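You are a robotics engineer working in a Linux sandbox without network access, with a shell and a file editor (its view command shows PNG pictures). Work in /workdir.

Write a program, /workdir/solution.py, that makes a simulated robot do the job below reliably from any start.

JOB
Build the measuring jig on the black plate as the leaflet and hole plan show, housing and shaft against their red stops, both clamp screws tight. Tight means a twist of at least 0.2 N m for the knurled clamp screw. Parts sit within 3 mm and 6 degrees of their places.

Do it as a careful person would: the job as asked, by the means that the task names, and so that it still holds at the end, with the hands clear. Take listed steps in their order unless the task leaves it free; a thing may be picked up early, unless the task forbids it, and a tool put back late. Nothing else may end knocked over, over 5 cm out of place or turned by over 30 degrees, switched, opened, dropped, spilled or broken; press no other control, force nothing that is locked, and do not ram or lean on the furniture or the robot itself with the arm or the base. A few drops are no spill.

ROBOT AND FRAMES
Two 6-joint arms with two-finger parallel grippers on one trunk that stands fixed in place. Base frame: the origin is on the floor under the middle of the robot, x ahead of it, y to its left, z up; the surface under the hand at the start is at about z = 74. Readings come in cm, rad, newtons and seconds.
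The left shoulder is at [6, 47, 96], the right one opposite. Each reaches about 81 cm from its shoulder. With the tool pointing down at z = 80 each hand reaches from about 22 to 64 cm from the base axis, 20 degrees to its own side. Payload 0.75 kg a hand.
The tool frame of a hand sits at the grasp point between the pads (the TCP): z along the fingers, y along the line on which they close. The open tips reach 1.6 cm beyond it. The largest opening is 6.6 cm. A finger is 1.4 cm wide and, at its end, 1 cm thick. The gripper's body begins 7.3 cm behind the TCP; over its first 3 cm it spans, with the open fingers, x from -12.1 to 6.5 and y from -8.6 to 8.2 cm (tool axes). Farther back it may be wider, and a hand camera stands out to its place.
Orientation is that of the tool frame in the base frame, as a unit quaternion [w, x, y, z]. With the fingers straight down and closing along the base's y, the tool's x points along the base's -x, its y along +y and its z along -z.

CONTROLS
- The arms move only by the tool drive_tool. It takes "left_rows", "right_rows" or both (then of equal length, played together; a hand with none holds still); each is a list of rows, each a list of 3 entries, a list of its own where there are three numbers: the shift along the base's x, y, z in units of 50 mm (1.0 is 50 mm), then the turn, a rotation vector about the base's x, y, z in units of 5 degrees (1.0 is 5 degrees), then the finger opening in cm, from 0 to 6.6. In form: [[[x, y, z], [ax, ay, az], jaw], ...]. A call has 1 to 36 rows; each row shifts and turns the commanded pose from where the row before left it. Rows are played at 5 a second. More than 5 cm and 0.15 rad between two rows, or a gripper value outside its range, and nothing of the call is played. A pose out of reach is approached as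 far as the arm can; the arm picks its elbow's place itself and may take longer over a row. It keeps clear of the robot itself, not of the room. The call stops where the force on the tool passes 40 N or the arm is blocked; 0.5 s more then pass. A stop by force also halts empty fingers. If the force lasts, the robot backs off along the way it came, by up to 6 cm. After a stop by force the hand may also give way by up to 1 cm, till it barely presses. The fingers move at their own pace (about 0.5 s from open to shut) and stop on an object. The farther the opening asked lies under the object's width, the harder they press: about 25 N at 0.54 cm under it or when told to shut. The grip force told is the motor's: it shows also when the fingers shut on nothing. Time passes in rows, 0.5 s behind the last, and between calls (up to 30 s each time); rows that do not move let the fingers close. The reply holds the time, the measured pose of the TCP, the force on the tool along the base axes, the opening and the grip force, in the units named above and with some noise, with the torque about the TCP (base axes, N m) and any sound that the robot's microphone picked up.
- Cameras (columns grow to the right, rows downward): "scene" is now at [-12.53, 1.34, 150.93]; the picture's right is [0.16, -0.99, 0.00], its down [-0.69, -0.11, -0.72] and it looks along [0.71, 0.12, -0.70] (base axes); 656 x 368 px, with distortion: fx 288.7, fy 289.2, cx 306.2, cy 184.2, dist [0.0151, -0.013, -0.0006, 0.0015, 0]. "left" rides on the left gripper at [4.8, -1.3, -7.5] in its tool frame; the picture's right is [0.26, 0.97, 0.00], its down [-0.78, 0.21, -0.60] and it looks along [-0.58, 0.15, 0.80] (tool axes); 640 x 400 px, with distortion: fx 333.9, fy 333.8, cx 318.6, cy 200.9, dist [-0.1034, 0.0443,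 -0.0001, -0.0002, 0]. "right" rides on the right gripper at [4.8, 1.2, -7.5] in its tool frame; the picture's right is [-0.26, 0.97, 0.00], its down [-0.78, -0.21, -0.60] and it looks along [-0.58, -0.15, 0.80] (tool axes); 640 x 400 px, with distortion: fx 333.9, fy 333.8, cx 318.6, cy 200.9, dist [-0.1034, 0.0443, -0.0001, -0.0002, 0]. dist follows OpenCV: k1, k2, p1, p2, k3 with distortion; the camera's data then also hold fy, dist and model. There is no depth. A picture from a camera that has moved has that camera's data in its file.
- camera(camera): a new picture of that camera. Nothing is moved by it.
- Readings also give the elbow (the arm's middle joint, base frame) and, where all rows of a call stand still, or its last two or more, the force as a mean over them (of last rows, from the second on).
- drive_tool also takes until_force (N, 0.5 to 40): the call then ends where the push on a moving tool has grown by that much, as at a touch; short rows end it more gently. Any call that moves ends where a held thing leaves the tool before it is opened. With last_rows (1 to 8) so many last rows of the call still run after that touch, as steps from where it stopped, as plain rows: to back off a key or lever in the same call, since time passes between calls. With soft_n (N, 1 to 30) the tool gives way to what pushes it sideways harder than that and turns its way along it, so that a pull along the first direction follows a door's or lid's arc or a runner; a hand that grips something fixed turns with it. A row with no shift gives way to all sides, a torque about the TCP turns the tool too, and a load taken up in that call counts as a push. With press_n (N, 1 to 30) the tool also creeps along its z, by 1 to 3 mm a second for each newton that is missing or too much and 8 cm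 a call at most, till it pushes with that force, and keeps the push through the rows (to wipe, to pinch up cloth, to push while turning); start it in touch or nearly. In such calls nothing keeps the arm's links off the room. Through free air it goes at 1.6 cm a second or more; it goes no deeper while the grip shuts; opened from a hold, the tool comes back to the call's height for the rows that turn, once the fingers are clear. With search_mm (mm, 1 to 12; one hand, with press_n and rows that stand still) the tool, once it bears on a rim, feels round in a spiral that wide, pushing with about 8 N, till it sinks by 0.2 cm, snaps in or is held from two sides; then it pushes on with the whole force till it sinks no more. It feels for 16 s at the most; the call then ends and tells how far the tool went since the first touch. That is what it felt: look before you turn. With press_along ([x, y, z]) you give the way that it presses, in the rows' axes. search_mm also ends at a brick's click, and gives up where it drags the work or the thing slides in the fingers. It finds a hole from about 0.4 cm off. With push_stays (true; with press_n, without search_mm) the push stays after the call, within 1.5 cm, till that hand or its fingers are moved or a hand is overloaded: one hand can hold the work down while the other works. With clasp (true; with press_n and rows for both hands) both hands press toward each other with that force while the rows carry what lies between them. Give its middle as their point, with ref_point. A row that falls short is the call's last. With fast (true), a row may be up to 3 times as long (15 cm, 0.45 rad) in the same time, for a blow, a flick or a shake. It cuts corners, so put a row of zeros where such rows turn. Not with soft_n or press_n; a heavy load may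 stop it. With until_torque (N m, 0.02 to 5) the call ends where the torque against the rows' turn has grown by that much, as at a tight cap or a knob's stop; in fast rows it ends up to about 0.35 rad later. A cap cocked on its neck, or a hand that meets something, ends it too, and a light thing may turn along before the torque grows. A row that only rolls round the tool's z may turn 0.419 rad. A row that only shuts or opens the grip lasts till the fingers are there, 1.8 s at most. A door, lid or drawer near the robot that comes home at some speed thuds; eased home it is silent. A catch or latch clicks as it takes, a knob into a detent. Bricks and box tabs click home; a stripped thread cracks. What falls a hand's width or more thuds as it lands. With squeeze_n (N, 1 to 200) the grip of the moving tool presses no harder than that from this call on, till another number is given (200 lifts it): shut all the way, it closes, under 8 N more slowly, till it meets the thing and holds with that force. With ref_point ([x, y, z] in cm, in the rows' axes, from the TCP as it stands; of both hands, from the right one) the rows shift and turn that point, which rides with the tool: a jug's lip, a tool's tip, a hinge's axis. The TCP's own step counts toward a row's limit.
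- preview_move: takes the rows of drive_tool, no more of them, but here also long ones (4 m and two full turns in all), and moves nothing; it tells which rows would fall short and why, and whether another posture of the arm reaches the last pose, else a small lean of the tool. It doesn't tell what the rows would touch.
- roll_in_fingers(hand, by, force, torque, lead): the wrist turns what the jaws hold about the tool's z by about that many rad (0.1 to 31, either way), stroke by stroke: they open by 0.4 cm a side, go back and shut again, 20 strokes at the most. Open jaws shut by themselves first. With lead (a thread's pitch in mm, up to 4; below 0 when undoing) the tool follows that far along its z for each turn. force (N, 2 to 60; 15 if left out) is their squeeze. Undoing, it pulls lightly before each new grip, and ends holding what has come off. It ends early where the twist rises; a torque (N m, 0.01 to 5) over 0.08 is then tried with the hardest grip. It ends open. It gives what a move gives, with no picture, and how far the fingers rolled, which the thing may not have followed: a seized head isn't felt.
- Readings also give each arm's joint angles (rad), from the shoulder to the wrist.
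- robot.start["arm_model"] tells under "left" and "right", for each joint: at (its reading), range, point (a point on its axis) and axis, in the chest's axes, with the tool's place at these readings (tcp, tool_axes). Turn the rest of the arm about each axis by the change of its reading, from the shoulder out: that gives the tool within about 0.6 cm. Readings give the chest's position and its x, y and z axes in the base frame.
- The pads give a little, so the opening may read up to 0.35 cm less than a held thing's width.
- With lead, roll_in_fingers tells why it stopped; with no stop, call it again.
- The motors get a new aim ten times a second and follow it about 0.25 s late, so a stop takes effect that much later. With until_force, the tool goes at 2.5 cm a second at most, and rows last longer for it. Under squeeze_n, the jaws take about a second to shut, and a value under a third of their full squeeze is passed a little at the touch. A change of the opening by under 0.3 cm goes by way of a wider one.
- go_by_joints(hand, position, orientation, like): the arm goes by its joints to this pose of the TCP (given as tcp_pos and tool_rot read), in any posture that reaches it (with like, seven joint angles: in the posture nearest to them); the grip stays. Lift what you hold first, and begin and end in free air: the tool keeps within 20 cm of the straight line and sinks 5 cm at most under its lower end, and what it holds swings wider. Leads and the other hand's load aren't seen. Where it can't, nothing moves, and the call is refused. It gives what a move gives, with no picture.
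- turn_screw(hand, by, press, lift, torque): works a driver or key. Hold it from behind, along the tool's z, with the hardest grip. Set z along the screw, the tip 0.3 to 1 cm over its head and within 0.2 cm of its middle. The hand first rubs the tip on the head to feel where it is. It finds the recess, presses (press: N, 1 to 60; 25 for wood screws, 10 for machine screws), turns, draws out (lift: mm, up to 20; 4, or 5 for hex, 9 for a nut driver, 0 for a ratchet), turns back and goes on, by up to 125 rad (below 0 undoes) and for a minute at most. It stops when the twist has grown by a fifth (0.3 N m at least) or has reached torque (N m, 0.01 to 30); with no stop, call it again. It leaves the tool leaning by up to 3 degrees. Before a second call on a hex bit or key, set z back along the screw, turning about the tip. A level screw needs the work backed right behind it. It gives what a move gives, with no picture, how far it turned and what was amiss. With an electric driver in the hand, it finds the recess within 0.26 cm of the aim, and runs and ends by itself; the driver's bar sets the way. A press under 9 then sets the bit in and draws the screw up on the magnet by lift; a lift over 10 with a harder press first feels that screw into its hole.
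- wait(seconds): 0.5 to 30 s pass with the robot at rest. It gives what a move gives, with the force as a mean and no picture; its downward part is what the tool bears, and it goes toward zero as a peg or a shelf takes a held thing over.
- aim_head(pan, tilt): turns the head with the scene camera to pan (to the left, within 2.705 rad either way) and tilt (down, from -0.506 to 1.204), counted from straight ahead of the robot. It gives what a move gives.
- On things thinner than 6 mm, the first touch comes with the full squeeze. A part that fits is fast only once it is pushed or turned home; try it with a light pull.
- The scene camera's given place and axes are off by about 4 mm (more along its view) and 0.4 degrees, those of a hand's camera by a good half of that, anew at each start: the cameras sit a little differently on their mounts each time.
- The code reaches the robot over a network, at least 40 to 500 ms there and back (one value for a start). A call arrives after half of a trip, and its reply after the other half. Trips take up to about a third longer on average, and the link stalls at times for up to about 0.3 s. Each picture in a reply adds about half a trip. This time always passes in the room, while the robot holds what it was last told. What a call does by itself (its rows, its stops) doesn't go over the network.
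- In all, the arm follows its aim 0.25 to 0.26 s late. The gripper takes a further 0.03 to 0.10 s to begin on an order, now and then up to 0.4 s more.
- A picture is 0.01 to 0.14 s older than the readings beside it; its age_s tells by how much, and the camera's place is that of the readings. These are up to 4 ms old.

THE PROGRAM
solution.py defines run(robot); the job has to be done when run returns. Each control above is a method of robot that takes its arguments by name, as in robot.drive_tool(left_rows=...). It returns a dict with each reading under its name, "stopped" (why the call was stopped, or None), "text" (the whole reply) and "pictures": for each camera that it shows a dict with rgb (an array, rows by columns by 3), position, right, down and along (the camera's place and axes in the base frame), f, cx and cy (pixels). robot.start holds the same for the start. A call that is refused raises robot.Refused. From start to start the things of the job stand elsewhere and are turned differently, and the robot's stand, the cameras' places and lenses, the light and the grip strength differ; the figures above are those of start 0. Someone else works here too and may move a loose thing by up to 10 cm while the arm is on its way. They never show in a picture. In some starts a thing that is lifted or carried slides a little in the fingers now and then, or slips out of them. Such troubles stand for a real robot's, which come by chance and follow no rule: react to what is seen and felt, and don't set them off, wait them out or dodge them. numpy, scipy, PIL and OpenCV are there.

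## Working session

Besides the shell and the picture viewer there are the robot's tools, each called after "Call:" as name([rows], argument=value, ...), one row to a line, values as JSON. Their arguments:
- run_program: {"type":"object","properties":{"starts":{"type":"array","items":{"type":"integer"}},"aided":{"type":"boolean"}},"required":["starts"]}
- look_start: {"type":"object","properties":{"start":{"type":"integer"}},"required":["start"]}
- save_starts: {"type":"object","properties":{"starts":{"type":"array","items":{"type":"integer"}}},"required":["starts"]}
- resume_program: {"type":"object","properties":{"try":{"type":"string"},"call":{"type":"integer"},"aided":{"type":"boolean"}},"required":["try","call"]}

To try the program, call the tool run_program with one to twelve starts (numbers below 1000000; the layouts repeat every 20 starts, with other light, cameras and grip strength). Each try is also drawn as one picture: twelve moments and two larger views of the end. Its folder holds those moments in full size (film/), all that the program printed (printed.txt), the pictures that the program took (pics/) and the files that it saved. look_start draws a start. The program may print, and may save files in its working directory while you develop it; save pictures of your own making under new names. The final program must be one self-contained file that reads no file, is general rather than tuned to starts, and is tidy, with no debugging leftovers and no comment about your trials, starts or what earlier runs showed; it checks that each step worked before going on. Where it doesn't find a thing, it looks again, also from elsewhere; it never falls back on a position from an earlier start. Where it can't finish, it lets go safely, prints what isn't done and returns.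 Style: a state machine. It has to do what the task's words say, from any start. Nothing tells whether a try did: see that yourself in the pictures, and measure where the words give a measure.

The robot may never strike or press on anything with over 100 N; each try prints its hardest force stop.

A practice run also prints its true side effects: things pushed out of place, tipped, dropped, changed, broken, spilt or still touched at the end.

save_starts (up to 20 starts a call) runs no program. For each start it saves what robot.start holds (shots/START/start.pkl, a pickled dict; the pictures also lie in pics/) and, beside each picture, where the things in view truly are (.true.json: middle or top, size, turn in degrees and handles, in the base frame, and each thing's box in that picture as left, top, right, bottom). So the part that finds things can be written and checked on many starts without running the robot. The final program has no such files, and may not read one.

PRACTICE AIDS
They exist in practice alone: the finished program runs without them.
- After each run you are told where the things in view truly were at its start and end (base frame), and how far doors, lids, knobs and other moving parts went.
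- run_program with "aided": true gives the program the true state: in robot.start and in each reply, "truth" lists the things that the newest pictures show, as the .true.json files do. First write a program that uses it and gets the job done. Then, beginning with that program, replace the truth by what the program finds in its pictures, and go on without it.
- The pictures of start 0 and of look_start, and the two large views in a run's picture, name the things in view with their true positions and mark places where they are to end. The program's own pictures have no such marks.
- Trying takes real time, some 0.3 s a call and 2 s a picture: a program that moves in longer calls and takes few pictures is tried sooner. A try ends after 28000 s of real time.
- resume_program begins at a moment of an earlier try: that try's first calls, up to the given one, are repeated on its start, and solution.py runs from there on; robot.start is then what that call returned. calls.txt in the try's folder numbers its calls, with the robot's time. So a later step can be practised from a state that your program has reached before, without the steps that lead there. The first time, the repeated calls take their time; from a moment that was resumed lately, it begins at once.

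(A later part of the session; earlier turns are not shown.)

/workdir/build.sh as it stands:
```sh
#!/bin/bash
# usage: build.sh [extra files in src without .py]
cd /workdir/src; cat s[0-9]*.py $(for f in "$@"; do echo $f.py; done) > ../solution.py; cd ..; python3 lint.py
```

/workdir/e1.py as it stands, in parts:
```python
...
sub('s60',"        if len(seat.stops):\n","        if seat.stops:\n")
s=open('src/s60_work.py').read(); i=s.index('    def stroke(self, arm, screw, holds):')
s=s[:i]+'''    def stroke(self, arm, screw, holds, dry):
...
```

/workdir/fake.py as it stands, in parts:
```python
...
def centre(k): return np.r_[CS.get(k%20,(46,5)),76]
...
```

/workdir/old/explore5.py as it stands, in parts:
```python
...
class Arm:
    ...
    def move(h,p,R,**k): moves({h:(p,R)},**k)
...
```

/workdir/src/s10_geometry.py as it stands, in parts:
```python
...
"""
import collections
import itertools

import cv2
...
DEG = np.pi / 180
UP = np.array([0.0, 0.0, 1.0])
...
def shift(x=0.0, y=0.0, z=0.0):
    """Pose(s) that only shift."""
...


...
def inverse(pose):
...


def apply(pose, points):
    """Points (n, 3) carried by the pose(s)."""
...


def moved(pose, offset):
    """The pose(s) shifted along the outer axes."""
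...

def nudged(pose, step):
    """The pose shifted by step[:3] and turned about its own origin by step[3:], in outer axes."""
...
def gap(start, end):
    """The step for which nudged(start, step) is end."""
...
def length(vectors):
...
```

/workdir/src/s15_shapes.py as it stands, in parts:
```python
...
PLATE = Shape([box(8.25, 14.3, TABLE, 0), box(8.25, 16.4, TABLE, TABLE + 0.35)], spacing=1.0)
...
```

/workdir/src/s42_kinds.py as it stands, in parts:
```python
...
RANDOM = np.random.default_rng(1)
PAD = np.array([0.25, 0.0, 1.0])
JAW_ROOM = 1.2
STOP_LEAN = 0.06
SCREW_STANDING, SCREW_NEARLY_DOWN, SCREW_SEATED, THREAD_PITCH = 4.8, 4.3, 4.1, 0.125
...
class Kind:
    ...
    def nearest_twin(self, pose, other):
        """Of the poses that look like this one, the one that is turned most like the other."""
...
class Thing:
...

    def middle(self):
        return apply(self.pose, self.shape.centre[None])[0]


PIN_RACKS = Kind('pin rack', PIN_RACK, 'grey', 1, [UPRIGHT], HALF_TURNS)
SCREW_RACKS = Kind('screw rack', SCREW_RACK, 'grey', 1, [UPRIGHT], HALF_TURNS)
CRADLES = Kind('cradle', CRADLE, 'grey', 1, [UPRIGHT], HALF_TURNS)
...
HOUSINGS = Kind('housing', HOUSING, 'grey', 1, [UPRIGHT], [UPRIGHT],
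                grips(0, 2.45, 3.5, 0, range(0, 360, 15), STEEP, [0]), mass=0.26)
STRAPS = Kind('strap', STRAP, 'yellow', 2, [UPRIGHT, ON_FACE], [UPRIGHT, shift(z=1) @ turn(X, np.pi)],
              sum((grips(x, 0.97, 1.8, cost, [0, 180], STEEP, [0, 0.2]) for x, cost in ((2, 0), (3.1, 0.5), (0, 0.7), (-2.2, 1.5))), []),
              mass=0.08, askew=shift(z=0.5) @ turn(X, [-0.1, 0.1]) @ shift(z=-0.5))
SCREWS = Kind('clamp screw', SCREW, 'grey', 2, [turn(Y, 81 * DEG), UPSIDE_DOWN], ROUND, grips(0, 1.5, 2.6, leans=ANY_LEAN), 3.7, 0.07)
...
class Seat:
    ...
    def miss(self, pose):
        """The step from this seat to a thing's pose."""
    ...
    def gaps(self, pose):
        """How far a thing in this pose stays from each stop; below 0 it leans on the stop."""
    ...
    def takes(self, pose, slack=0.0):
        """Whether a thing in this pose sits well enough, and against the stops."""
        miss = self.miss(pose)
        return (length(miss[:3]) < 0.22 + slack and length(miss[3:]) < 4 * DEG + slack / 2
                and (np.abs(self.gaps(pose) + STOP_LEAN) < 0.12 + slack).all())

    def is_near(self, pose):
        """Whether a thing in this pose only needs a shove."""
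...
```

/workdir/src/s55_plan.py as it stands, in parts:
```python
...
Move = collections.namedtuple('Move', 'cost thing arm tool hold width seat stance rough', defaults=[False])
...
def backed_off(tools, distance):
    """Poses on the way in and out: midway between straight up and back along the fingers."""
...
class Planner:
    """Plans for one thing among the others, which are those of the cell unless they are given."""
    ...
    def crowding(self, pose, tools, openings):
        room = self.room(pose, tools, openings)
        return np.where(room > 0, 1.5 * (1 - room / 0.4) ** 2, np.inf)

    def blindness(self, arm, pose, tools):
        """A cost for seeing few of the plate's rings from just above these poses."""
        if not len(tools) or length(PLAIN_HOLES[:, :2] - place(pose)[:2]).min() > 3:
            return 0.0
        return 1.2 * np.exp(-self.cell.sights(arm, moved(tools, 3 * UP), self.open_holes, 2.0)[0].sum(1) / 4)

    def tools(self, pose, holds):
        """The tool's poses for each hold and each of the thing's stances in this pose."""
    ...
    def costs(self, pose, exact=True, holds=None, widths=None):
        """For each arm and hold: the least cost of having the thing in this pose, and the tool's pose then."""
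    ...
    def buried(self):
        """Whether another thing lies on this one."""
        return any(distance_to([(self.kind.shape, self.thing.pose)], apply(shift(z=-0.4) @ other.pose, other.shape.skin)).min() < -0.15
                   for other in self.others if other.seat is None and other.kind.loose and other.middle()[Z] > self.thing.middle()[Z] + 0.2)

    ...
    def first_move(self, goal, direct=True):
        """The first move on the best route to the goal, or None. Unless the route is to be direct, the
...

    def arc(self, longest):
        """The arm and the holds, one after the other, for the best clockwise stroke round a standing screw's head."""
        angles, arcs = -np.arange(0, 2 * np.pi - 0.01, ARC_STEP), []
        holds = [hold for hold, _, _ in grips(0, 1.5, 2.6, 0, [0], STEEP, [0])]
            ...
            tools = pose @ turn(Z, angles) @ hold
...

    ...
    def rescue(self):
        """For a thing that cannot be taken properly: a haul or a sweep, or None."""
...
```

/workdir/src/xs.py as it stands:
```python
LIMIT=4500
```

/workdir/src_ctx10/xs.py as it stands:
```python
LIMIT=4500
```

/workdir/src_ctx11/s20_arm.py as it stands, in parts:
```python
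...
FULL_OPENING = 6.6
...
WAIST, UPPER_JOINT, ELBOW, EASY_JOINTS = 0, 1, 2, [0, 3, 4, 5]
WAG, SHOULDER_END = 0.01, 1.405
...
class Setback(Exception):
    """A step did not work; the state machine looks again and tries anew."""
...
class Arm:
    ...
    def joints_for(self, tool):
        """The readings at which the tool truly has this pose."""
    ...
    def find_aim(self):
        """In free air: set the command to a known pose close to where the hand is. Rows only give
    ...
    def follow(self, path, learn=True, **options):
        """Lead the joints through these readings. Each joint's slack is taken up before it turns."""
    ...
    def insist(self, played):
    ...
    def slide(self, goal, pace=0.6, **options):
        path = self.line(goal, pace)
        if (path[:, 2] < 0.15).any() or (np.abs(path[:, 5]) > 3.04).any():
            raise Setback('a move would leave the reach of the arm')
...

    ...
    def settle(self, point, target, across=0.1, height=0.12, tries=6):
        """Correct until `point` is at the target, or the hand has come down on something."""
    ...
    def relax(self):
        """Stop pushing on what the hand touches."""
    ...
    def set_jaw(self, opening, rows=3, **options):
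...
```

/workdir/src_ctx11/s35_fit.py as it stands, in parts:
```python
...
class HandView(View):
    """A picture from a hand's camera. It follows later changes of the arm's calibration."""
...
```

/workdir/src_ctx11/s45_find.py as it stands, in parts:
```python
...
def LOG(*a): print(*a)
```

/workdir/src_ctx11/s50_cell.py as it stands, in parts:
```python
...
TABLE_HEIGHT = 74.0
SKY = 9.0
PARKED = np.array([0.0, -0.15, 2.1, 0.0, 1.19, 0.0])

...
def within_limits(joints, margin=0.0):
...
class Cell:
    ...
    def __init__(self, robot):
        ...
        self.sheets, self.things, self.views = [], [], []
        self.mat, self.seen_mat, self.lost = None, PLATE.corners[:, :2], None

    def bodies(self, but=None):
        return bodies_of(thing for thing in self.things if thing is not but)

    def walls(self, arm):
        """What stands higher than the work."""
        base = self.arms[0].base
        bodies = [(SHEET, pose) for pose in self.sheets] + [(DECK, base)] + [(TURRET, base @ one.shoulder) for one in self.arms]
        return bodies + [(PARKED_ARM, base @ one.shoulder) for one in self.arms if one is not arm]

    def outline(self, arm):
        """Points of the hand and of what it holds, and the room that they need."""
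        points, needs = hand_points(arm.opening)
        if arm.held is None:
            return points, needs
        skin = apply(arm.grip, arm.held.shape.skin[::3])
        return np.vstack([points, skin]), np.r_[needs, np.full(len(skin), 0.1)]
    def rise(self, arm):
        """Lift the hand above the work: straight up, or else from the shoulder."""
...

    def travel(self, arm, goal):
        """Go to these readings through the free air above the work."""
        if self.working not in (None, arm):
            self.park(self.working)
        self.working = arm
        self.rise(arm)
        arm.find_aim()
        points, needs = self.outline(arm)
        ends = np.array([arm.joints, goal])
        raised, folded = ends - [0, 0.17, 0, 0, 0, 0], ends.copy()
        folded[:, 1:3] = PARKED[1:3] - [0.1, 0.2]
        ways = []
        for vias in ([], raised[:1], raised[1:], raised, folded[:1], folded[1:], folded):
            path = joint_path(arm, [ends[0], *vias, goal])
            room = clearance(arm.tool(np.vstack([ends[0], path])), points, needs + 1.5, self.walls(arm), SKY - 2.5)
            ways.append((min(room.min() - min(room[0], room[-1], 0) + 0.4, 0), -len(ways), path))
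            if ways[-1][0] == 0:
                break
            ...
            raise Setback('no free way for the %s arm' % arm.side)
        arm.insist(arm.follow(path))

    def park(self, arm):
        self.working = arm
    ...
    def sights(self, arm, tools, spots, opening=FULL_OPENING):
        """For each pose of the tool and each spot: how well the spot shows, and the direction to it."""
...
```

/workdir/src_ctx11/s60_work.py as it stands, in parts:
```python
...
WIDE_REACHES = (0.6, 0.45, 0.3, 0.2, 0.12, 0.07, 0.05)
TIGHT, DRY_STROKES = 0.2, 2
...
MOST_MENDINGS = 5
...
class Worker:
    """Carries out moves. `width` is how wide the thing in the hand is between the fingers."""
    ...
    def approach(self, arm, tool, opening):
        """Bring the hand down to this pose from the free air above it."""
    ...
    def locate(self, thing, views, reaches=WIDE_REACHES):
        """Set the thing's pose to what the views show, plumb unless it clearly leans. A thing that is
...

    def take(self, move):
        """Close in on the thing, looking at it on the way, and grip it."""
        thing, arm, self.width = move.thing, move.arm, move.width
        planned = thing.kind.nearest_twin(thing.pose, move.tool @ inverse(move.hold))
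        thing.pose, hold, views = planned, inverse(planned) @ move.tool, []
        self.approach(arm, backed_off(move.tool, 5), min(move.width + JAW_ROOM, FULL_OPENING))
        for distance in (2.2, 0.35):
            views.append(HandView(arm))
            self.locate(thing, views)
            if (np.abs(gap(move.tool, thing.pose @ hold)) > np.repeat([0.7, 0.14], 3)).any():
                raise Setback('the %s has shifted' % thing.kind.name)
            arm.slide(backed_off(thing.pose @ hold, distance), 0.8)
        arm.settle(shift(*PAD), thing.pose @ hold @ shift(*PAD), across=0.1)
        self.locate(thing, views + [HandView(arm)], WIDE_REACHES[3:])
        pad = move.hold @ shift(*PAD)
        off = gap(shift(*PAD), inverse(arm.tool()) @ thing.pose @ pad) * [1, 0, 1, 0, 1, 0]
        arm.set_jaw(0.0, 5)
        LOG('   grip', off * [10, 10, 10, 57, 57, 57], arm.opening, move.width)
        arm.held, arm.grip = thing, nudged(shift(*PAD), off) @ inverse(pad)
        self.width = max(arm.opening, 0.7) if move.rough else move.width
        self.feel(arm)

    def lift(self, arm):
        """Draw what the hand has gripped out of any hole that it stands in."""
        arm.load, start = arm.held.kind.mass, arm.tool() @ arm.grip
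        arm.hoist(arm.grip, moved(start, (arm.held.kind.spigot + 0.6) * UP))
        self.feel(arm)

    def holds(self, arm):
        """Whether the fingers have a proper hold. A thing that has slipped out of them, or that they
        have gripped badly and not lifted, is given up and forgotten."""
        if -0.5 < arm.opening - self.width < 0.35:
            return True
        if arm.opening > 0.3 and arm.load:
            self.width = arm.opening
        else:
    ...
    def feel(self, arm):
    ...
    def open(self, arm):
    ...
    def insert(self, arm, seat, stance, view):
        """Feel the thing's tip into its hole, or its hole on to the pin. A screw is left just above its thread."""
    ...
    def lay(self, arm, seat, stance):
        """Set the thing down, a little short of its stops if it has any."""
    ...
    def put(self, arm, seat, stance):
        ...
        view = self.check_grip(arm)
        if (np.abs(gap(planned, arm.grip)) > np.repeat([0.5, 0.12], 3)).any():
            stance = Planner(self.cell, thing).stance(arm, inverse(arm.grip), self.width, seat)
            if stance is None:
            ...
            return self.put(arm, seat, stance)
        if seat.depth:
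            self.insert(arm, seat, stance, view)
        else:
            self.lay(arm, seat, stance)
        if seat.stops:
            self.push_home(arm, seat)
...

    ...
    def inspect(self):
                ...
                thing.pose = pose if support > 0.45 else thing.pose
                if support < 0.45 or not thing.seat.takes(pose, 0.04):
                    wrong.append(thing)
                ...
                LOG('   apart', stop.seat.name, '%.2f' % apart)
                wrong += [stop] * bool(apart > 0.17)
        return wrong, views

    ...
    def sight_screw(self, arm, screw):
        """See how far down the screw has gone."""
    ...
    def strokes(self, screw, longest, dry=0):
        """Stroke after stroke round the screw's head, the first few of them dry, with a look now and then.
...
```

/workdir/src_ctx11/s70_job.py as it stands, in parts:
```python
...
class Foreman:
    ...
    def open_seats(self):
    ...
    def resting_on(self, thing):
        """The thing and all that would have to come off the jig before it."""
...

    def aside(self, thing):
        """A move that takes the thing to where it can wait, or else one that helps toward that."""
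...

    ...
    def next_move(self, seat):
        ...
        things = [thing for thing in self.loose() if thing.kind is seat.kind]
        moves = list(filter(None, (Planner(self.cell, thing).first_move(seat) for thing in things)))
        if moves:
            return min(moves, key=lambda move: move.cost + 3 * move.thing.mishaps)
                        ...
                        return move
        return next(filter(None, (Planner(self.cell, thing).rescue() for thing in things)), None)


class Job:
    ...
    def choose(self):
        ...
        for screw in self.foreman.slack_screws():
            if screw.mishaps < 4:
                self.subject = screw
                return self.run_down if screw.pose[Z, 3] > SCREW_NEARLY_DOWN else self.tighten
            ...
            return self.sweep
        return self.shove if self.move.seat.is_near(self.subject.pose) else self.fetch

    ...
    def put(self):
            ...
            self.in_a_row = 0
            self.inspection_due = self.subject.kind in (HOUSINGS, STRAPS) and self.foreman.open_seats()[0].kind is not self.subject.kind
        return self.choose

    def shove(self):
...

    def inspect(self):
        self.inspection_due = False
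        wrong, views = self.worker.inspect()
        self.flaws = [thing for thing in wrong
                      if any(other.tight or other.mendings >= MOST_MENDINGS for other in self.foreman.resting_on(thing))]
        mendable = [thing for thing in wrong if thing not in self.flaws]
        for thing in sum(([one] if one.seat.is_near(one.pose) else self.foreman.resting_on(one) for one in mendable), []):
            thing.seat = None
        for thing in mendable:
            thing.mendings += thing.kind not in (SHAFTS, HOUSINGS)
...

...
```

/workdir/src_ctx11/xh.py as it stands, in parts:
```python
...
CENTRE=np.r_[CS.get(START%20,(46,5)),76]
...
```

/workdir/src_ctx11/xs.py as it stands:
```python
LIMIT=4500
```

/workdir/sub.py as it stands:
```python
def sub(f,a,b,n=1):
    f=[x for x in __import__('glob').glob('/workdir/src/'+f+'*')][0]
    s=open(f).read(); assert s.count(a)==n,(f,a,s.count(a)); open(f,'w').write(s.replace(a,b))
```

```bash
cd /workdir && python3 - <<'E'
from sub import sub
sub('s10','import collections\n','import collections\nimport contextlib\n')
# B
sub('s20','''        if (path[:, 2] < 0.15).any() or (np.abs(path[:, 5]) > 3.04).any():''',
'''        if (path[:, ELBOW] < 0.15).any() or path[-1, UPPER_JOINT] > SHOULDER_END + 0.025 or (np.abs(path[:, 5]) > 3.04).any():''')
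sub('s50','''        self.mat, self.seen_mat, self.lost = None, PLATE.corners[:, :2], None
''','''        self.mat, self.seen_mat, self.lost = None, PLATE.corners[:, :2], None
        self.failures = []

    @contextlib.contextmanager
    def trying(self, tool):
        """A setback in this block leaves the pose of the tool among the failures."""
        self.failures.append(tool)
        yield
        self.failures.pop()

    def regret(self, tools):
        """A cost for poses of the tool like those in which steps have failed."""
        counts = np.zeros(len(tools), int)
        for failed in self.failures:
            counts += np.abs((tools - failed) * [5, 5, 5, 1]).max((1, 2)) < 1
        return np.array([0, 4, 12, np.inf])[np.minimum(counts, 3)]
''')
sub('s55','''        return np.where(room > 0, 1.5 * (1 - room / 0.4) ** 2, np.inf)''','''        return np.where(room > 0, 1.5 * (1 - room / 0.4) ** 2, np.inf) + self.cell.regret(tools)''')
# H
sub('s55','''        return 1.2 * np.exp(-self.cell.sights(arm, moved(tools, 3 * UP), self.open_holes, 2.0)[0].sum(1) / 4)''',
'''        rings = self.cell.sights(arm, moved(tools, 3 * UP), self.open_holes, 2.0)[0].sum(1)
        return (2.4 if self.kind is SCREWS else 1.2) * np.exp(-rings / 4)''')
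# C
sub('s50','''    def travel(self, arm, goal):
        """Go to these readings through the free air above the work."""
        if self.working not in (None, arm):
            self.park(self.working)
        self.working = arm
        self.rise(arm)
        arm.find_aim()
        points, needs = self.outline(arm)
''','''    def travel(self, arm, goal):
        """Go to these readings through the free air above the work. With the elbow stretched, the
        friction in the joints can read as a great force; the way is then taken up again."""
        if self.working not in (None, arm):
            self.park(self.working)
        self.working = arm
        for _ in range(4):
            self.rise(arm)
            arm.find_aim()
            arrived = arm.follow(self.free_way(arm, goal))
            if arrived or arm.joints[ELBOW] > STRETCHED or not arm.held:
                break
        arm.insist(arrived)

    def free_way(self, arm, goal):
        points, needs = self.outline(arm)
''')
sub('s50','''        arm.insist(arm.follow(path))

    def park''','''        return path

    def park''')
sub('s50','SKY = 9.0\n','SKY, STRETCHED = 9.0, 0.75\n')
# take
s=open('src/s60_work.py').read()
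a=s.index('    def take(self, move):'); b=s.index('    def lift(self, arm):')
s=s[:a]+'''    def take(self, move):
        """Close in on the thing, looking at it on the way, and grip it."""
        thing, arm, self.width = move.thing, move.arm, move.width
        thing.pose = thing.kind.nearest_twin(thing.pose, move.tool @ inverse(move.hold))
        hold, pad, views = inverse(thing.pose) @ move.tool, shift(*PAD), []

        def goal():
            tool = thing.pose @ hold
            return tool if within_limits(arm.joints_for(tool), -0.005) else moved(move.tool, gap(move.tool @ pad, tool @ pad)[:3])

        self.approach(arm, backed_off(move.tool, 5), min(move.width + JAW_ROOM, FULL_OPENING))
        for distance in (2.2, 0.35):
            views.append(HandView(arm))
            self.locate(thing, views)
            if (np.abs(gap(move.tool, thing.pose @ hold)) > np.repeat([0.7, 0.14], 3)).any():
                raise Setback('the %s has shifted' % thing.kind.name)
            with self.cell.trying(move.tool):
                arm.slide(backed_off(goal(), distance), 0.8)
        with self.cell.trying(move.tool):
            for allowed in (0.25, 0.6):
                arm.settle(pad, goal() @ pad, across=0.1)
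                self.locate(thing, views + [HandView(arm)], WIDE_REACHES[3:])
                off = gap(pad, inverse(arm.tool()) @ thing.pose @ move.hold @ pad) * [1, 0, 1, 0, 1, 0]
                LOG('   off', off * [10, 10, 10, 57, 57, 57])
                if length(off[:3]) < allowed:
                    break
            else:
                raise Setback('the fingers do not get to the %s' % thing.kind.name)
            arm.set_jaw(0.0, 5)
            LOG('   grip', off * [10, 10, 10, 57, 57, 57], arm.opening, move.width, arm.reply[arm.side + '_grip_force'])
            arm.held, arm.grip = thing, nudged(pad, off) @ inverse(move.hold @ pad)
            self.width = max(arm.opening, 0.7) if move.rough else move.width
            self.feel(arm)

'''+s[b:]
open('src/s60_work.py','w').write(s)
sub('s60','''        if (np.abs(gap(planned, arm.grip)) > np.repeat([0.5, 0.12], 3)).any():
            stance = Planner''','''        reached = within_limits(arm.joints_for(stance @ inverse(arm.grip)), -0.005)
        if not reached or (np.abs(gap(planned, arm.grip)) > np.repeat([0.5, 0.12], 3)).any():
            stance = Planner''')
sub('s60','''        if seat.depth:
            self.insert(arm, seat, stance, view)
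        else:
            self.lay(arm, seat, stance)
''','''        with self.cell.trying(stance @ inverse(arm.grip)):
            if seat.depth:
                self.insert(arm, seat, stance, view)
            else:
                self.lay(arm, seat, stance)
''')
E
grep -n "SHOULDER_END\|JOINT_HIGH" src/s*.py; python3 - <<'E'
import re,glob
for f in ['runs/018_start21/log.txt']:
    pass
E
```

```text
src/s10_geometry.py:130:JOINT_HIGH = np.array([2.2, 1.41, 2.7, 2.0, 2.13, 2.98])
src/s20_arm.py:13:WAG, SHOULDER_END = 0.01, 1.405
src/s20_arm.py:90:        for aim, jaw in zip(np.minimum(aims, np.where(np.arange(6) == UPPER_JOINT, SHOULDER_END, np.inf)), jaws):
src/s20_arm.py:113:        joints = self.aim if self.aim_known else np.clip(self.joints + self.lag(self.joints, -1), JOINT_LOW, JOINT_HIGH - 0.01)
src/s20_arm.py:163:        if (path[:, ELBOW] < 0.15).any() or path[-1, UPPER_JOINT] > SHOULDER_END + 0.025 or (np.abs(path[:, 5]) > 3.04).any():
src/s50_cell.py:23:    return ((joints >= JOINT_LOW + margin) & (joints <= JOINT_HIGH - margin)).all(-1)
```

```bash
cd /workdir && for d in runs/018_start*; do echo -n "$d: "; grep -E '^   apart|^\[inspect' $d/log.txt | awk '{ if ($1=="apart") printf "%s=%d ", $2, $3*100; else printf "| "}'; echo; done; for d in runs/018_start{10,33,12,2}; do echo $d; grep -E '^   inspect (hous|shaft)' $d/log.txt | cut -c1-150; done
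```

```text
runs/018_start10: | | | A3=2 C2=0 A5=10 A9=-1 | A3=2 C2=1 A5=7 A9=-9 | A9=-10 | A9=-7 
runs/018_start12: | | C2=-1 A3=2 A5=3 A9=-10 | C2=1 A3=1 A5=2 A9=-5 | C2=0 A3=1 A5=1 A9=-8 | C2=2 A3=3 A5=3 A9=-9 | C2=0 A3=1 A5=2 A9=-5 | C2=-1 A3=1 A5=2 A9=-8 | C2=-1 A3=1 A5=2 A9=-2 
runs/018_start2: | | A9=-7 | A3=2 A5=4 C2=-1 A9=1 | A3=2 A5=3 C2=-2 A9=1 | A3=0 A5=0 C2=-1 A9=-5 | A3=1 A5=1 C2=-1 A9=-1 | A3=1 A5=0 C2=1 A9=-10 | A3=1 A5=2 C2=0 A9=-2 | A3=0 A5=1 C2=1 A9=-2 | A3=2 A5=1 C2=0 A9=0 
runs/018_start21: | A9=-3 | A5=3 A3=4 C2=2 A9=3 | A5=3 A3=4 C2=3 A9=-1 | A5=2 A3=4 C2=4 A9=-1 | A5=0 A3=1 C2=3 A9=-2 | A5=3 A3=4 C2=6 A9=2 | A5=2 A3=3 C2=2 A9=3 
runs/018_start23: | | C2=-5 A3=1 A5=2 A9=-10 | C2=-3 A3=2 A5=3 A9=-2 | C2=-5 A3=-2 A5=-1 A9=-4 | C2=-3 A3=1 A5=0 A9=-5 
runs/018_start26: | A9=-6 | C2=1 A5=0 A3=-1 A9=-3 | C2=4 A5=0 A3=0 A9=-4 | C2=2 A5=6 A3=-3 A9=0 | C2=-2 A5=6 A3=-3 A9=-3 | C2=-1 A5=5 A3=-3 A9=0 | C2=3 A5=6 A3=-1 A9=1 
runs/018_start27: | A5=0 A3=1 C2=1 A9=-4 | A5=-1 A3=0 C2=-1 A9=-6 | A5=2 A3=-2 C2=1 A9=-6 | A5=2 A3=-2 C2=1 A9=-7 | A5=1 A3=-2 C2=2 A9=-1 
runs/018_start29: | 
runs/018_start33: | A9=-3 | A9=-2 | A9=-4 A3=1 A5=-1 C2=2 | A9=-1 A3=2 A5=0 C2=0 | A9=-2 A3=1 A5=2 C2=8 | A9=-3 A3=0 A5=3 C2=9 | A9=3 A3=0 A5=3 C2=8 | A9=-3 A3=-1 A5=2 C2=7 | A9=-2 
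runs/018_start35: | | | C2=2 A5=-1 A3=-2 A9=2 | C2=4 A5=-1 A3=-3 A9=-7 | C2=4 A5=1 A3=1 A9=-9 | C2=2 A5=4 A3=1 A9=-8 
runs/018_start36: | C2=-1 A3=-3 A5=-1 A9=-6 | C2=-3 A3=-2 A5=-1 A9=-7 | C2=-3 A3=-2 A5=-1 A9=-7 | C2=-5 A3=-3 A5=-1 A9=-6 | C2=-2 A3=-2 A5=-2 A9=0 | C2=-1 A3=-3 A5=-3 A9=-5 | C2=-1 A3=-3 A5=-4 A9=-5 
runs/018_start38: | A3=0 C2=-3 A5=0 A9=-7 | A3=0 C2=4 A5=0 A9=-9 | A3=6 C2=3 A5=5 A9=-9 | A3=4 C2=1 A5=7 A9=-5 
runs/018_start10
   inspect housing the rests False 0.84 131.2 [-0.41  0.65 -0.12 -0.27  0.18 -0.53] [ 0.24  0.79 -0.96]
   inspect shaft the vees False 0.84 67.6 [ 0.82  0.05  0.16 -0.    0.09 -0.07] [-0.81]
   inspect housing the rests False 0.87 120.7 [-0.36  0.42  0.05 -0.12  0.18 -0.41] [ 0.21  0.65 -0.66]
   inspect shaft the vees False 0.83 74.0 [ 1.7  -0.12  0.09 -0.    0.08 -0.04] [-1.7]
   inspect housing the rests False 0.85 111.6 [-0.67  0.19 -0.08 -0.03  0.12 -0.74] [ 0.43  1.22 -0.58]
   inspect shaft the vees False 0.86 68.9 [ 1.73 -0.06  0.07 -0.    0.04 -0.08] [-1.73]
   inspect housing the rests False 0.87 103.0 [-0.65 -0.03 -0.03  0.1   0.14 -0.54] [ 0.47  1.04 -0.24]
   inspect shaft the vees False 0.81 73.4 [ 1.5   0.15 -0.36  0.    0.06 -0.03] [-1.5]
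runs/018_start33
   inspect shaft the vees False 0.86 72.9 [ 0.36 -0.45 -0.    0.   -0.02 -0.05] [-0.37]
   inspect shaft the vees False 0.85 70.2 [ 0.27 -0.61  0.04  0.   -0.06  0.05] [-0.27]
   inspect shaft the vees False 0.84 62.9 [ 0.48 -0.38 -0.03 -0.    0.15  0.11] [-0.48]
   inspect housing the rests False 0.82 130.1 [ 0.91 -0.45 -0.21  0.05  0.29 -0.31] [-1.05 -0.72  0.29]
   inspect shaft the vees False 0.87 69.1 [ 0.15 -0.56 -0.07  0.   -0.1   0.05] [-0.15]
   inspect housing the rests False 0.79 121.7 [ 0.93 -0.12 -0.07 -0.08  0.02 -0.16] [-0.98 -0.82  0.02]
   inspect shaft the vees False 0.86 63.3 [ 0.19 -0.58 -0.06  0.   -0.04  0.06] [-0.19]
   inspect housing the rests False 0.80 119.7 [ 1.17 -0.37 -0.16  0.    0.3   0.85] [-0.96 -1.85  0.82]
   inspect shaft the vees False 0.83 68.8 [ 0.44 -0.32  0.06 -0.   -0.11 -0.01] [-0.45]
   inspect housing the rests False 0.82 118.5 [ 1.28 -0.5  -0.12 -0.01  0.12  0.83] [-1.04 -1.92  0.95]
   inspect shaft the vees False 0.78 66.0 [-0.17 -0.73 -0.08  0.    0.07 -0.18] [0.17]
   inspect housing the rests False 0.85 117.2 [ 1.15 -0.31 -0.11  0.15  0.23  0.92] [-0.91 -1.87  0.83]
   inspect shaft the vees False 0.88 48.2 [ 0.38 -0.33  0.04 -0.   -0.01 -0.02] [-0.38]
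   inspect housing the rests False 0.82 105.2 [ 1.25 -0.29 -0.21  0.05  0.11  0.91] [-1.   -1.95  0.79]
   inspect shaft the vees False 0.88 59.5 [ 0.28 -0.38  0.13  0.   -0.07  0.11] [-0.28]
   inspect housing the rests False 0.76 110.5 [ 1.11 -0.68 -0.25  0.1  -0.03  0.98] [-0.8  -1.84  1.22]
runs/018_start12
   inspect housing the rests False 0.86 136.0 [ 0.89  0.58 -0.05 -0.19  0.24 -0.05] [-0.94 -0.88 -0.63]
   inspect shaft the vees False 0.89 67.8 [ 1.49 -0.23 -0.01 -0.    0.24 -0.01] [-1.48]
   inspect housing the rests False 0.89 126.7 [ 0.9   0.56 -0.02 -0.18  0.19  0.03] [-0.91 -0.94 -0.57]
   inspect shaft the vees False 0.93 50.7 [ 1.06 -0.55  0.03  0.    0.03 -0.09] [-1.06]
   inspect housing the rests False 0.88 127.2 [ 0.96  0.65 -0.13 -0.03  0.14  0.05] [-0.97 -1.02 -0.62]
   inspect shaft the vees False 0.82 75.6 [ 1.32 -0.2   0.1   0.    0.02  0.04] [-1.32]
   inspect housing the rests False 0.89 119.0 [ 1.64  0.66 -0.04  0.02  0.17 -0.22] [-1.73 -1.5  -0.78]
   inspect shaft the vees False 0.86 66.9 [ 1.69 -0.69 -0.09 -0.    0.33 -0.5 ] [-1.69]
   inspect housing the rests False 0.91 108.1 [ 1.24  0.6  -0.12 -0.05  0.24 -0.27] [-1.35 -1.07 -0.75]
   inspect shaft the vees False 0.87 69.0 [ 1.07 -0.6  -0.16 -0.   -0.07  0.02] [-1.07]
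   inspect housing the rests False 0.86 108.2 [ 1.21  0.58 -0.11 -0.04  0.02 -0.24] [-1.28 -1.03 -0.71]
   inspect shaft the vees False 0.91 30.5 [ 1.48 -0.34  0.1  -0.   -0.    0.02] [-1.48]
   inspect housing the rests False 0.90 110.0 [ 1.2   0.45 -0.13 -0.18  0.1  -0.25] [-1.29 -1.03 -0.61]
   inspect shaft the vees False 0.87 63.6 [ 0.7  -0.3   0.09  0.    0.01  0.02] [-0.7]
runs/018_start2
   inspect shaft the vees False 0.82 64.6 [ 0.92 -0.47 -0.16  0.    0.33  0.06] [-0.91]
   inspect housing the rests False 0.88 127.7 [ 1.75  0.53 -0.17 -0.39  0.29 -0.15] [-1.83 -1.67 -0.67]
   inspect shaft the vees False 0.87 65.5 [ 0.13 -0.28 -0.01  0.    0.13 -0.01] [-0.13]
   inspect housing the rests False 0.88 109.2 [ 1.84  0.66 -0.13 -0.24  0.22 -0.07] [-1.89 -1.81 -0.74]
   inspect shaft the vees False 0.87 67.2 [ 0.12 -0.26  0.03 -0.    0.12 -0.12] [-0.12]
   inspect housing the rests False 0.87 115.9 [ 1.18  0.68 -0.01 -0.07  0.16 -0.16] [-1.25 -1.08 -0.78]
   inspect shaft the vees False 0.87 43.7 [ 0.7  -0.29  0.01 -0.    0.29 -0.03] [-0.69]
   inspect housing the rests False 0.84 102.8 [ 1.21  0.85 -0.17 -0.12  0.41 -0.24] [-1.33 -1.08 -1.  ]
   inspect shaft the vees False 0.88 64.1 [ 0.35 -0.32 -0.02  0.    0.05 -0.03] [-0.35]
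   inspect housing the rests False 0.86 113.4 [ 1.23  0.8  -0.11 -0.05  0.17 -0.1 ] [-1.28 -1.17 -0.86]
   inspect shaft the vees False 0.83 65.8 [ 1.22 -0.44 -0.07 -0.    0.05  0.07] [-1.22]
   inspect housing the rests False 0.85 106.2 [ 1.19  0.8  -0.15 -0.18  0.24 -0.28] [-1.3  -1.01 -0.98]
   inspect shaft the vees False 0.87 70.0 [ 0.31 -0.26  0.01 -0.    0.11 -0.14] [-0.31]
   inspect housing the rests False 0.83 111.4 [ 1.18  0.72 -0.04 -0.22  0.14 -0.26] [-1.27 -1.   -0.89]
   inspect shaft the vees False 0.86 65.1 [ 0.41 -0.52 -0.06 -0.    0.08 -0.11] [-0.41]
   inspect housing the rests False 0.84 100.7 [ 1.24  0.85 -0.19 -0.26  0.19 -0.5 ] [-1.41 -0.89 -1.16]
   inspect shaft the vees False 0.86 67.6 [ 0.19 -0.31 -0.01  0.    0.06 -0.07] [-0.19]
```

```bash
cd /workdir && python3 - <<'E'
from sub import sub
sub('s42','''        return (length(miss[:3]) < 0.22 + slack and length(miss[3:]) < 4 * DEG + slack / 2
                and (np.abs(self.gaps(pose) + STOP_LEAN) < 0.12 + slack).all())''',
'''        return length(miss[:3]) < 0.22 + slack and length(miss[3:]) < 4 * DEG + slack / 2 and (self.gaps(pose) < 0.06 + slack / 2).all()''')
sub('s42','''    def middle(self):
        return apply(self.pose, self.shape.centre[None])[0]
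''','''    def middle(self):
        return apply(self.pose, self.shape.centre[None])[0]

    def threaded(self):
        return self.kind is SCREWS and self.seat is not None and self.pose[Z, 3] < SCREW_STANDING - 0.15
''')
sub('s60','''    def inspect(self):
        """Look over the jig from several sides. Returns the things that are out of place, and the views."""''',
'''    def inspect(self, settled):
        """Look over the jig from several sides. Returns the things that are out of place, and the views.
        Things that can still be put right are judged more strictly than the `settled` ones."""''')
sub('s60','not thing.seat.takes(pose, 0.04):','not thing.seat.takes(pose, 0.08 if thing in settled else 0.04):')
sub('s60','bool(apart > 0.17)','bool(apart > 0.15)')
sub('s55','''                   for other in self.others if other.seat is None and other.kind.loose and other.middle()[Z] > self.thing.middle()[Z] + 0.2)''',
'''                   for other in self.others if other.kind.loose and other.middle()[Z] > self.thing.middle()[Z] + 0.2)''')
sub('s55','''    def arc(self, longest):''','''    def shove(self, seat):
        """For a thing that lies nearly right in the seat: the move that takes it there, or None."""
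        if seat.is_near(self.thing.pose):
            kind, (costs, tools) = self.kind, self.costs(self.thing.pose)
            arm, hold = np.unravel_index((costs + kind.hold_costs).argmin(), costs.shape)
            if np.isfinite(costs[arm, hold]):
                return Move(0.0, self.thing, self.cell.arms[arm], tools[arm, hold], kind.holds[hold], kind.widths[hold], seat, None)

    def arc(self, longest):''')
sub('s70','''        moves = list(filter(None, (Planner(self.cell, thing).first_move(seat) for thing in things)))
''','''        planners = [Planner(self.cell, thing) for thing in things]
        moves = list(filter(None, (planner.shove(seat) or planner.first_move(seat) for planner in planners)))
''')
sub('s70','''        return next(filter(None, (Planner(self.cell, thing).rescue() for thing in things)), None)''','''        return next(filter(None, (planner.rescue() for planner in planners)), None)''')
sub('s70','''        return self.shove if self.move.seat.is_near(self.subject.pose) else self.fetch''','''        return self.shove if self.move.stance is None else self.fetch''')
sub('s70','''    def aside(self, thing):''','''    def settled(self):
        """The things in the jig that are not to be put right any more."""
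        return [thing for thing in self.cell.things if thing.seat
                and any(other.threaded() or other.mendings >= MOST_MENDINGS for other in self.resting_on(thing))]

    def aside(self, thing):''')
sub('s70','''        self.inspection_due = False
        wrong, views = self.worker.inspect()
        self.flaws = [thing for thing in wrong
                      if any(other.tight or other.mendings >= MOST_MENDINGS for other in self.foreman.resting_on(thing))]
        mendable = [thing for thing in wrong if thing not in self.flaws]
        for thing in sum(([one] if one.seat.is_near(one.pose) else self.foreman.resting_on(one) for one in mendable), []):
            thing.seat = None
''','''        self.inspection_due, settled = False, self.foreman.settled()
        wrong, views = self.worker.inspect(settled)
        self.flaws, mendable = [thing for thing in wrong if thing in settled], [thing for thing in wrong if thing not in settled]
        for thing in sum(([one] if Planner(self.cell, one).shove(one.seat) else self.foreman.resting_on(one) for one in mendable), []):
            thing.seat = None
''')
sub('s70','''            if screw.mishaps < 4:
''','''            if screw.mishaps < 6 and all(seat.kind is SCREWS for seat in seats):
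''')
sub('s70','''            self.inspection_due = self.subject.kind in (HOUSINGS, STRAPS) and self.foreman.open_seats()[0].kind is not self.subject.kind''',
'''            self.inspection_due = self.subject.kind in (HOUSINGS, STRAPS, SCREWS) and all(seat.kind is not STRAPS or self.subject.kind is not STRAPS for seat in self.foreman.open_seats())''')
E
grep -n "inspection_due" src/s70_job.py
```

```text
85:        self.move, self.subject, self.inspection_due, self.flaws = None, None, False, []
124:        if self.inspection_due and len(seats) < len(JIG):
153:            self.inspection_due = self.subject.kind in (HOUSINGS, STRAPS, SCREWS) and all(seat.kind is not STRAPS or self.subject.kind is not STRAPS for seat in self.foreman.open_seats())
158:        self.in_a_row, self.inspection_due = 0, True
172:        self.in_a_row, self.inspection_due = 0, True
176:        self.inspection_due, settled = False, self.foreman.settled()
190:            self.subject, self.inspection_due = None, True
```

```bash
cd /workdir && python3 - <<'E'
from sub import sub
sub('s70','''self.subject.kind in (HOUSINGS, STRAPS, SCREWS) and all(seat.kind is not STRAPS or self.subject.kind is not STRAPS for seat in self.foreman.open_seats())''','self.subject.kind in (HOUSINGS, STRAPS, SCREWS)')
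sub('s55','''            joints = arm.joints_for(tools)
            for first, count''','''            joints, whim = arm.joints_for(tools), RANDOM.uniform(0, 1.5 * self.thing.mishaps)
            for first, count''')
sub('s55','costs[index].mean() + 70 / count, arm','costs[index].mean() + 70 / count + whim, arm')
sub('s60','''self.strokes(screw, 60 * DEG, DRY_STROKES):
            twists.append(twist)
            beyond = np.array(twists[DRY_STROKES:][-4:]) - np.mean(twists[:DRY_STROKES])
            if len(beyond) == 4 and beyond.mean() > TIGHT and beyond.min() > 0.7 * TIGHT and screw.pose[Z, 3] < SCREW_NEARLY_DOWN:
                screw.tight = True
                return
            if turns > 4.5:''','''self.strokes(screw, 45 * DEG, DRY_STROKES):
            twists.append(twist)
            beyond = np.array(twists[DRY_STROKES:]) - np.mean(twists[:DRY_STROKES])
            last = beyond[-4:]
            if len(last) == 4 and last.mean() > TIGHT and last.min() > 0.7 * TIGHT and screw.pose[Z, 3] < SCREW_NEARLY_DOWN:
                screw.tight = True
                return
            if turns > 4.5 or (beyond > 0.5 * TIGHT).sum() > 10:''')
E
python3 tw.py 018_start2 018_start10 018_start12 018_start21 018_start26 018_start27 018_start33 018_start35 018_start23 018_start36 018_start38 | grep -v run_down | cut -c1-260
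```

```text
== 018_start2
 tighten 1324 (right 60 lean 34c) z4.33 -5 -2 z4.28 -3 0 -8 z4.19 -7 -8 -12 z4.13 0 -1 31 z4.09 29 19 23 z4.09 
 tighten 1784 (right 60 lean 34c) z4.29 -4 -3 z4.3 -9 -8 -9 z4.24 -10 -5 -2 z4.17 -4 24 26 z4.15 24 26 
== 018_start10
 tighten 1370 (right 38 lean 34c) z4.27 3 -3 z4.28 3 -9 -11 z4.23 -7 -8 6 z4.21 -8 -3 -8 z4.17 20 19 16 z4.14 20 20 23 z4.14 17 26 
 tighten 1729 (left 60 lean 23c) z4.29 -4 -1 z4.3 -4 -2 -1 z4.24 7 0 -6 z4.18 -1 13 28 z4.13 33 34 
== 018_start12
 tighten 1205 (left 60 lean 23c) z4.27 4 0 z4.31 -7 -3 -1 z4.24 -3 0 0 z4.19 8 14 20 z4.17 18 18 24 z4.16 27 
 tighten 1531 (left 60 lean 0c) z4.27 6 0 z4.24 1 6 7 z4.19 10 3 20 z4.14 22 26 28 z4.14 
== 018_start21
 tighten 1065 (left 60 lean 23c) z4.2 -5 -9 z4.26 -12 -3 -4 z4.21 -6 13 11 z4.19 22 18 
 tighten 1294 (left 60 lean 0c) z4.34 2 3 z4.31 6 7 6 z4.24 5 8 2 z4.19 4 20 0!0.01 ** the stroke round the screw was cut short 
 tighten 1394 (left 60 lean 0c) z4.19 2 -1 z4.16 17 10 11!2.3 ** the left arm was stopped: stopped in row 2 (left hand): the held thing l 
 tighten 1445 (left 60 lean 0c) z4.17 3 6 z4.16 30 26 26 z4.15 27 
== 018_start26
 tighten 1098 (right 60 lean 34c) z4.29 -2 -1 z4.28 -13 -6 -15 z4.21 3 6 17 z4.16 19 15 8 z4.16 17 8 10 z4.16 6 20 1 z4.16 8 10 16 z4.16 15 22 7 z4.16 12 19 16 z4.16 21 16 16 z4.16 18 ** the screw does not tighten 
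 tighten 1355 (right 60 lean 23c) z4.21 4 1 z4.21 23 20 29 z4.19 24 
 tighten 1630 (left 60 lean 23c) z4.25 0 -4 z4.26 -5 -4 -7 z4.2 -2 -9 -6 z4.13 27 29 25 z4.1 28 
== 018_start27
 tighten 1003 (left 60 lean 23c) z4.23 -4 -3 z4.28 -13 10 -10 z4.22 -3 -7 -1 z4.16 24 17 11 z4.14 15 
 tighten 1273 (left 60 lean 0c) z4.23 0 4 z4.29 9 2 4 z4.23 3 3 2 z4.16 2 2 6 z4.11 6 40 35 z4.07 29 29 
== 018_start33
 tighten 1127 (left 60 lean 11c) z4.3 -3 -5 z4.3 -3 2 4 z4.21 8 6 -6 z4.17 -3 19 26 z4.11 25 20 
 tighten 1450 (left 60 lean 0c) z4.21 -2 6 z4.24 5 8 8 z4.18 14 -1 8 z4.12 6 22 31 z4.1 30 31 
== 018_start35
 tighten 1081 (left 60 lean 23c) z4.29 -1 -6 z4.3 -6 -8 -7 z4.24 -6 -5 28 z4.18 31 34 32 z4.18 
 tighten 1334 (left 60 lean 0c) z4.25 3 -1 z4.2 3 5 11 z4.12 3 4 48 z4.08 33 34 33 z4.1 
== 018_start23
 tighten 1060 (right 60 lean 11c) z4.26 0 -2 z4.28 -2 0 1 z4.2 7 -2 -1 z4.13 0 33 35 z4.12 31 28 
 tighten 1338 (left 60 lean 0c) z4.29 2 0 z4.29 2 7 4 z4.22 11 0 7 z4.15 0 3 25 z4.11 25 23 24 z4.09 
== 018_start36
 tighten 1019 (left 60 lean 11c) z4.23 3 -1 z4.28 3 1 4 z4.2 4 -4 1 z4.14 2 11 34 z4.1 41 36 38 z4.09 
 tighten 1239 (left 60 lean 0c) z4.31 2 -1 z4.31 10 7 9 z4.24 3 8 7 z4.18 7 9 4 z4.12 9 30 34 z4.07 34 38 
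== 018_start38
 tighten 988 (left 60 lean 23c) z4.23 -6 -6 z4.28 -3 0 -1 z4.23 0 2 12 z4.18 12 10 19 z4.17 19 
 tighten 1243 (left 60 lean 0c) z4.34 3 3 z4.27 3 8 7 z4.21 2 7 5 z4.14 5 15 23 z4.09 31 22 28 z4.09 
```

```bash
cd /workdir && python3 - <<'E'
from sub import sub
sub('xh','''            if name=='camera':
                s.pics+=1; s.truth=out.get('truth',[])
''','''            if out.get('truth'): s.truth=out['truth']
            if name=='camera':
                s.pics+=1; s.truth=out.get('truth',[])
''')
sub('xh','''_T0=time.time();''','''def SY(w,screw):
    T=[t for t in w.truth if 'clamp screw' in t['name'] and length(t['centre']-CENTRE-screw.middle())<1.5]
    return 'yaw %s z %s'%(T[0]['yaw'],T[0]['centre'][2]) if T else 'yaw ?'
_stroke=Worker.stroke
def _st(self,arm,screw,holds,dry):
    t=_stroke(self,arm,screw,holds,dry); LOG('   sy',SY(arm.robot,screw)); return t
Worker.stroke=_st
_tighten=Worker.tighten
def _ti(self,screw):
    _tighten(self,screw)
    if not PROBE: return
    arm,holds=Planner(self.cell,screw).arc(45*DEG); pad=shift(*PAD); tools=screw.pose@holds
    self.approach(arm,backed_off(tools[0],2),SCREWS.widths[0]+JAW_ROOM); self.sight_screw(arm,screw); arm.slide(tools[0])
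    for dry,T in [(1,.1),(1,.2),(0,.2),(0,.27),(0,.34),(0,.41),(0,.5)]:
        arm.settle(pad,tools[0]@pad,.1,.15,5)
        if not dry: arm.set_jaw(0.,5)
        played=arm.follow(arm.joints_for(moved(tools,-.1*UP)),learn=False,until_torque=T)
        twist=arm.tool()[:3,Z]@arm.reply[arm.side+'_moment']/arm.tool()[Z,Z]
        LOG('   probe dry %d T %.2f trig %d twist %.2f turned %.0f grip %.1f open %.2f'%(dry,T,not played,twist,gap(tools[0],arm.tool())[5]/DEG,arm.reply[arm.side+'_grip_force'],arm.opening),SY(arm.robot,screw))
        arm.relax(); arm.set_jaw(SCREWS.widths[0]+JAW_ROOM,3); arm.find_aim()
        k=np.abs(gap(tools,arm.tool())[:,5]).argmin()
        arm.insist(arm.follow(arm.joints_for(moved(tools[k::-1],.1*UP))))
        if played and not dry and T>.3: break
Worker.tighten=_ti
_T0=time.time();''')
sub('xh','LIMIT=1e9;','LIMIT=1e9; PROBE=False;')
E
echo "LIMIT=5200; PROBE=True" > src/xs.py; ./build.sh xh xs; export OPENBLAS_NUM_THREADS=1; (timeout 500 python3 -u tp.py 0,1,2,3,5,6,7,8 > /tmp/tp1.txt 2>&1 &) ; timeout 500 python3 -u tp.py 10,11,12,13,14,15,16,17,18,9,4 > /tmp/tp2.txt 2>&1; cat /tmp/tp1.txt /tmp/tp2.txt
```

```text
== 0 [46  5]
Traceback (most recent call last):
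  File "/workdir/tp.py", line 25, in <module>
    seat=F.open_seats()[0]; m=F.early_move(); n+=1
                              ~~~~~~~~~~~~^^
  File "/workdir/src/s70_job.py", line 52, in early_move
    later = Planner(self.cell, thing, then + [Thing(seat.kind, seat.pose) for seat in before]).grasp_cost(thing.pose)
  File "/workdir/src/s55_plan.py", line 114, in grasp_cost
    cost = (self.costs(pose, True, kind.holds[some], kind.widths[some])[0] + kind.hold_costs[some]).min(initial=np.inf)
            ~~~~~~~~~~^^^^^^^^^^^^^^^^^^^^^^^^^^^^^^^^^^^^^^^^^^^^^^^^^
  File "/workdir/src/s55_plan.py", line 97, in costs
    costs[:, index] += self.crowding(pose, flat[index], np.repeat(widths + JAW_ROOM, tools.shape[1])[index])
                       ~~~~~~~~~~~~~^^^^^^^^^^^^^^^^^^^^^^^^^^^^^^^^^^^^^^^^^^^^^^^^^^^^^^^^^^^^^^^^^^^^^^^^
  File "/workdir/src/s55_plan.py", line 76, in crowding
    return np.where(room > 0, 1.5 * (1 - room / 0.4) ** 2, np.inf) + self.cell.regret(tools)
                                                                     ~~~~~~~~~~~~~~~~^^^^^^^
  File "/workdir/src/s50_cell.py", line 61, in regret
    for failed in self.failures:
                  ^^^^^^^^^^^^^
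AttributeError: 'Cell' object has no attribute 'failures'
== 10 [56  0]
Traceback (most recent call last):
  File "/workdir/tp.py", line 25, in <module>
    seat=F.open_seats()[0]; m=F.early_move(); n+=1
                              ~~~~~~~~~~~~^^
  File "/workdir/src/s70_job.py", line 52, in early_move
    later = Planner(self.cell, thing, then + [Thing(seat.kind, seat.pose) for seat in before]).grasp_cost(thing.pose)
  File "/workdir/src/s55_plan.py", line 114, in grasp_cost
    cost = (self.costs(pose, True, kind.holds[some], kind.widths[some])[0] + kind.hold_costs[some]).min(initial=np.inf)
            ~~~~~~~~~~^^^^^^^^^^^^^^^^^^^^^^^^^^^^^^^^^^^^^^^^^^^^^^^^^
  File "/workdir/src/s55_plan.py", line 97, in costs
    costs[:, index] += self.crowding(pose, flat[index], np.repeat(widths + JAW_ROOM, tools.shape[1])[index])
                       ~~~~~~~~~~~~~^^^^^^^^^^^^^^^^^^^^^^^^^^^^^^^^^^^^^^^^^^^^^^^^^^^^^^^^^^^^^^^^^^^^^^^^
  File "/workdir/src/s55_plan.py", line 76, in crowding
    return np.where(room > 0, 1.5 * (1 - room / 0.4) ** 2, np.inf) + self.cell.regret(tools)
                                                                     ~~~~~~~~~~~~~~~~^^^^^^^
  File "/workdir/src/s50_cell.py", line 61, in regret
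    for failed in self.failures:
                  ^^^^^^^^^^^^^
AttributeError: 'Cell' object has no attribute 'failures'
```

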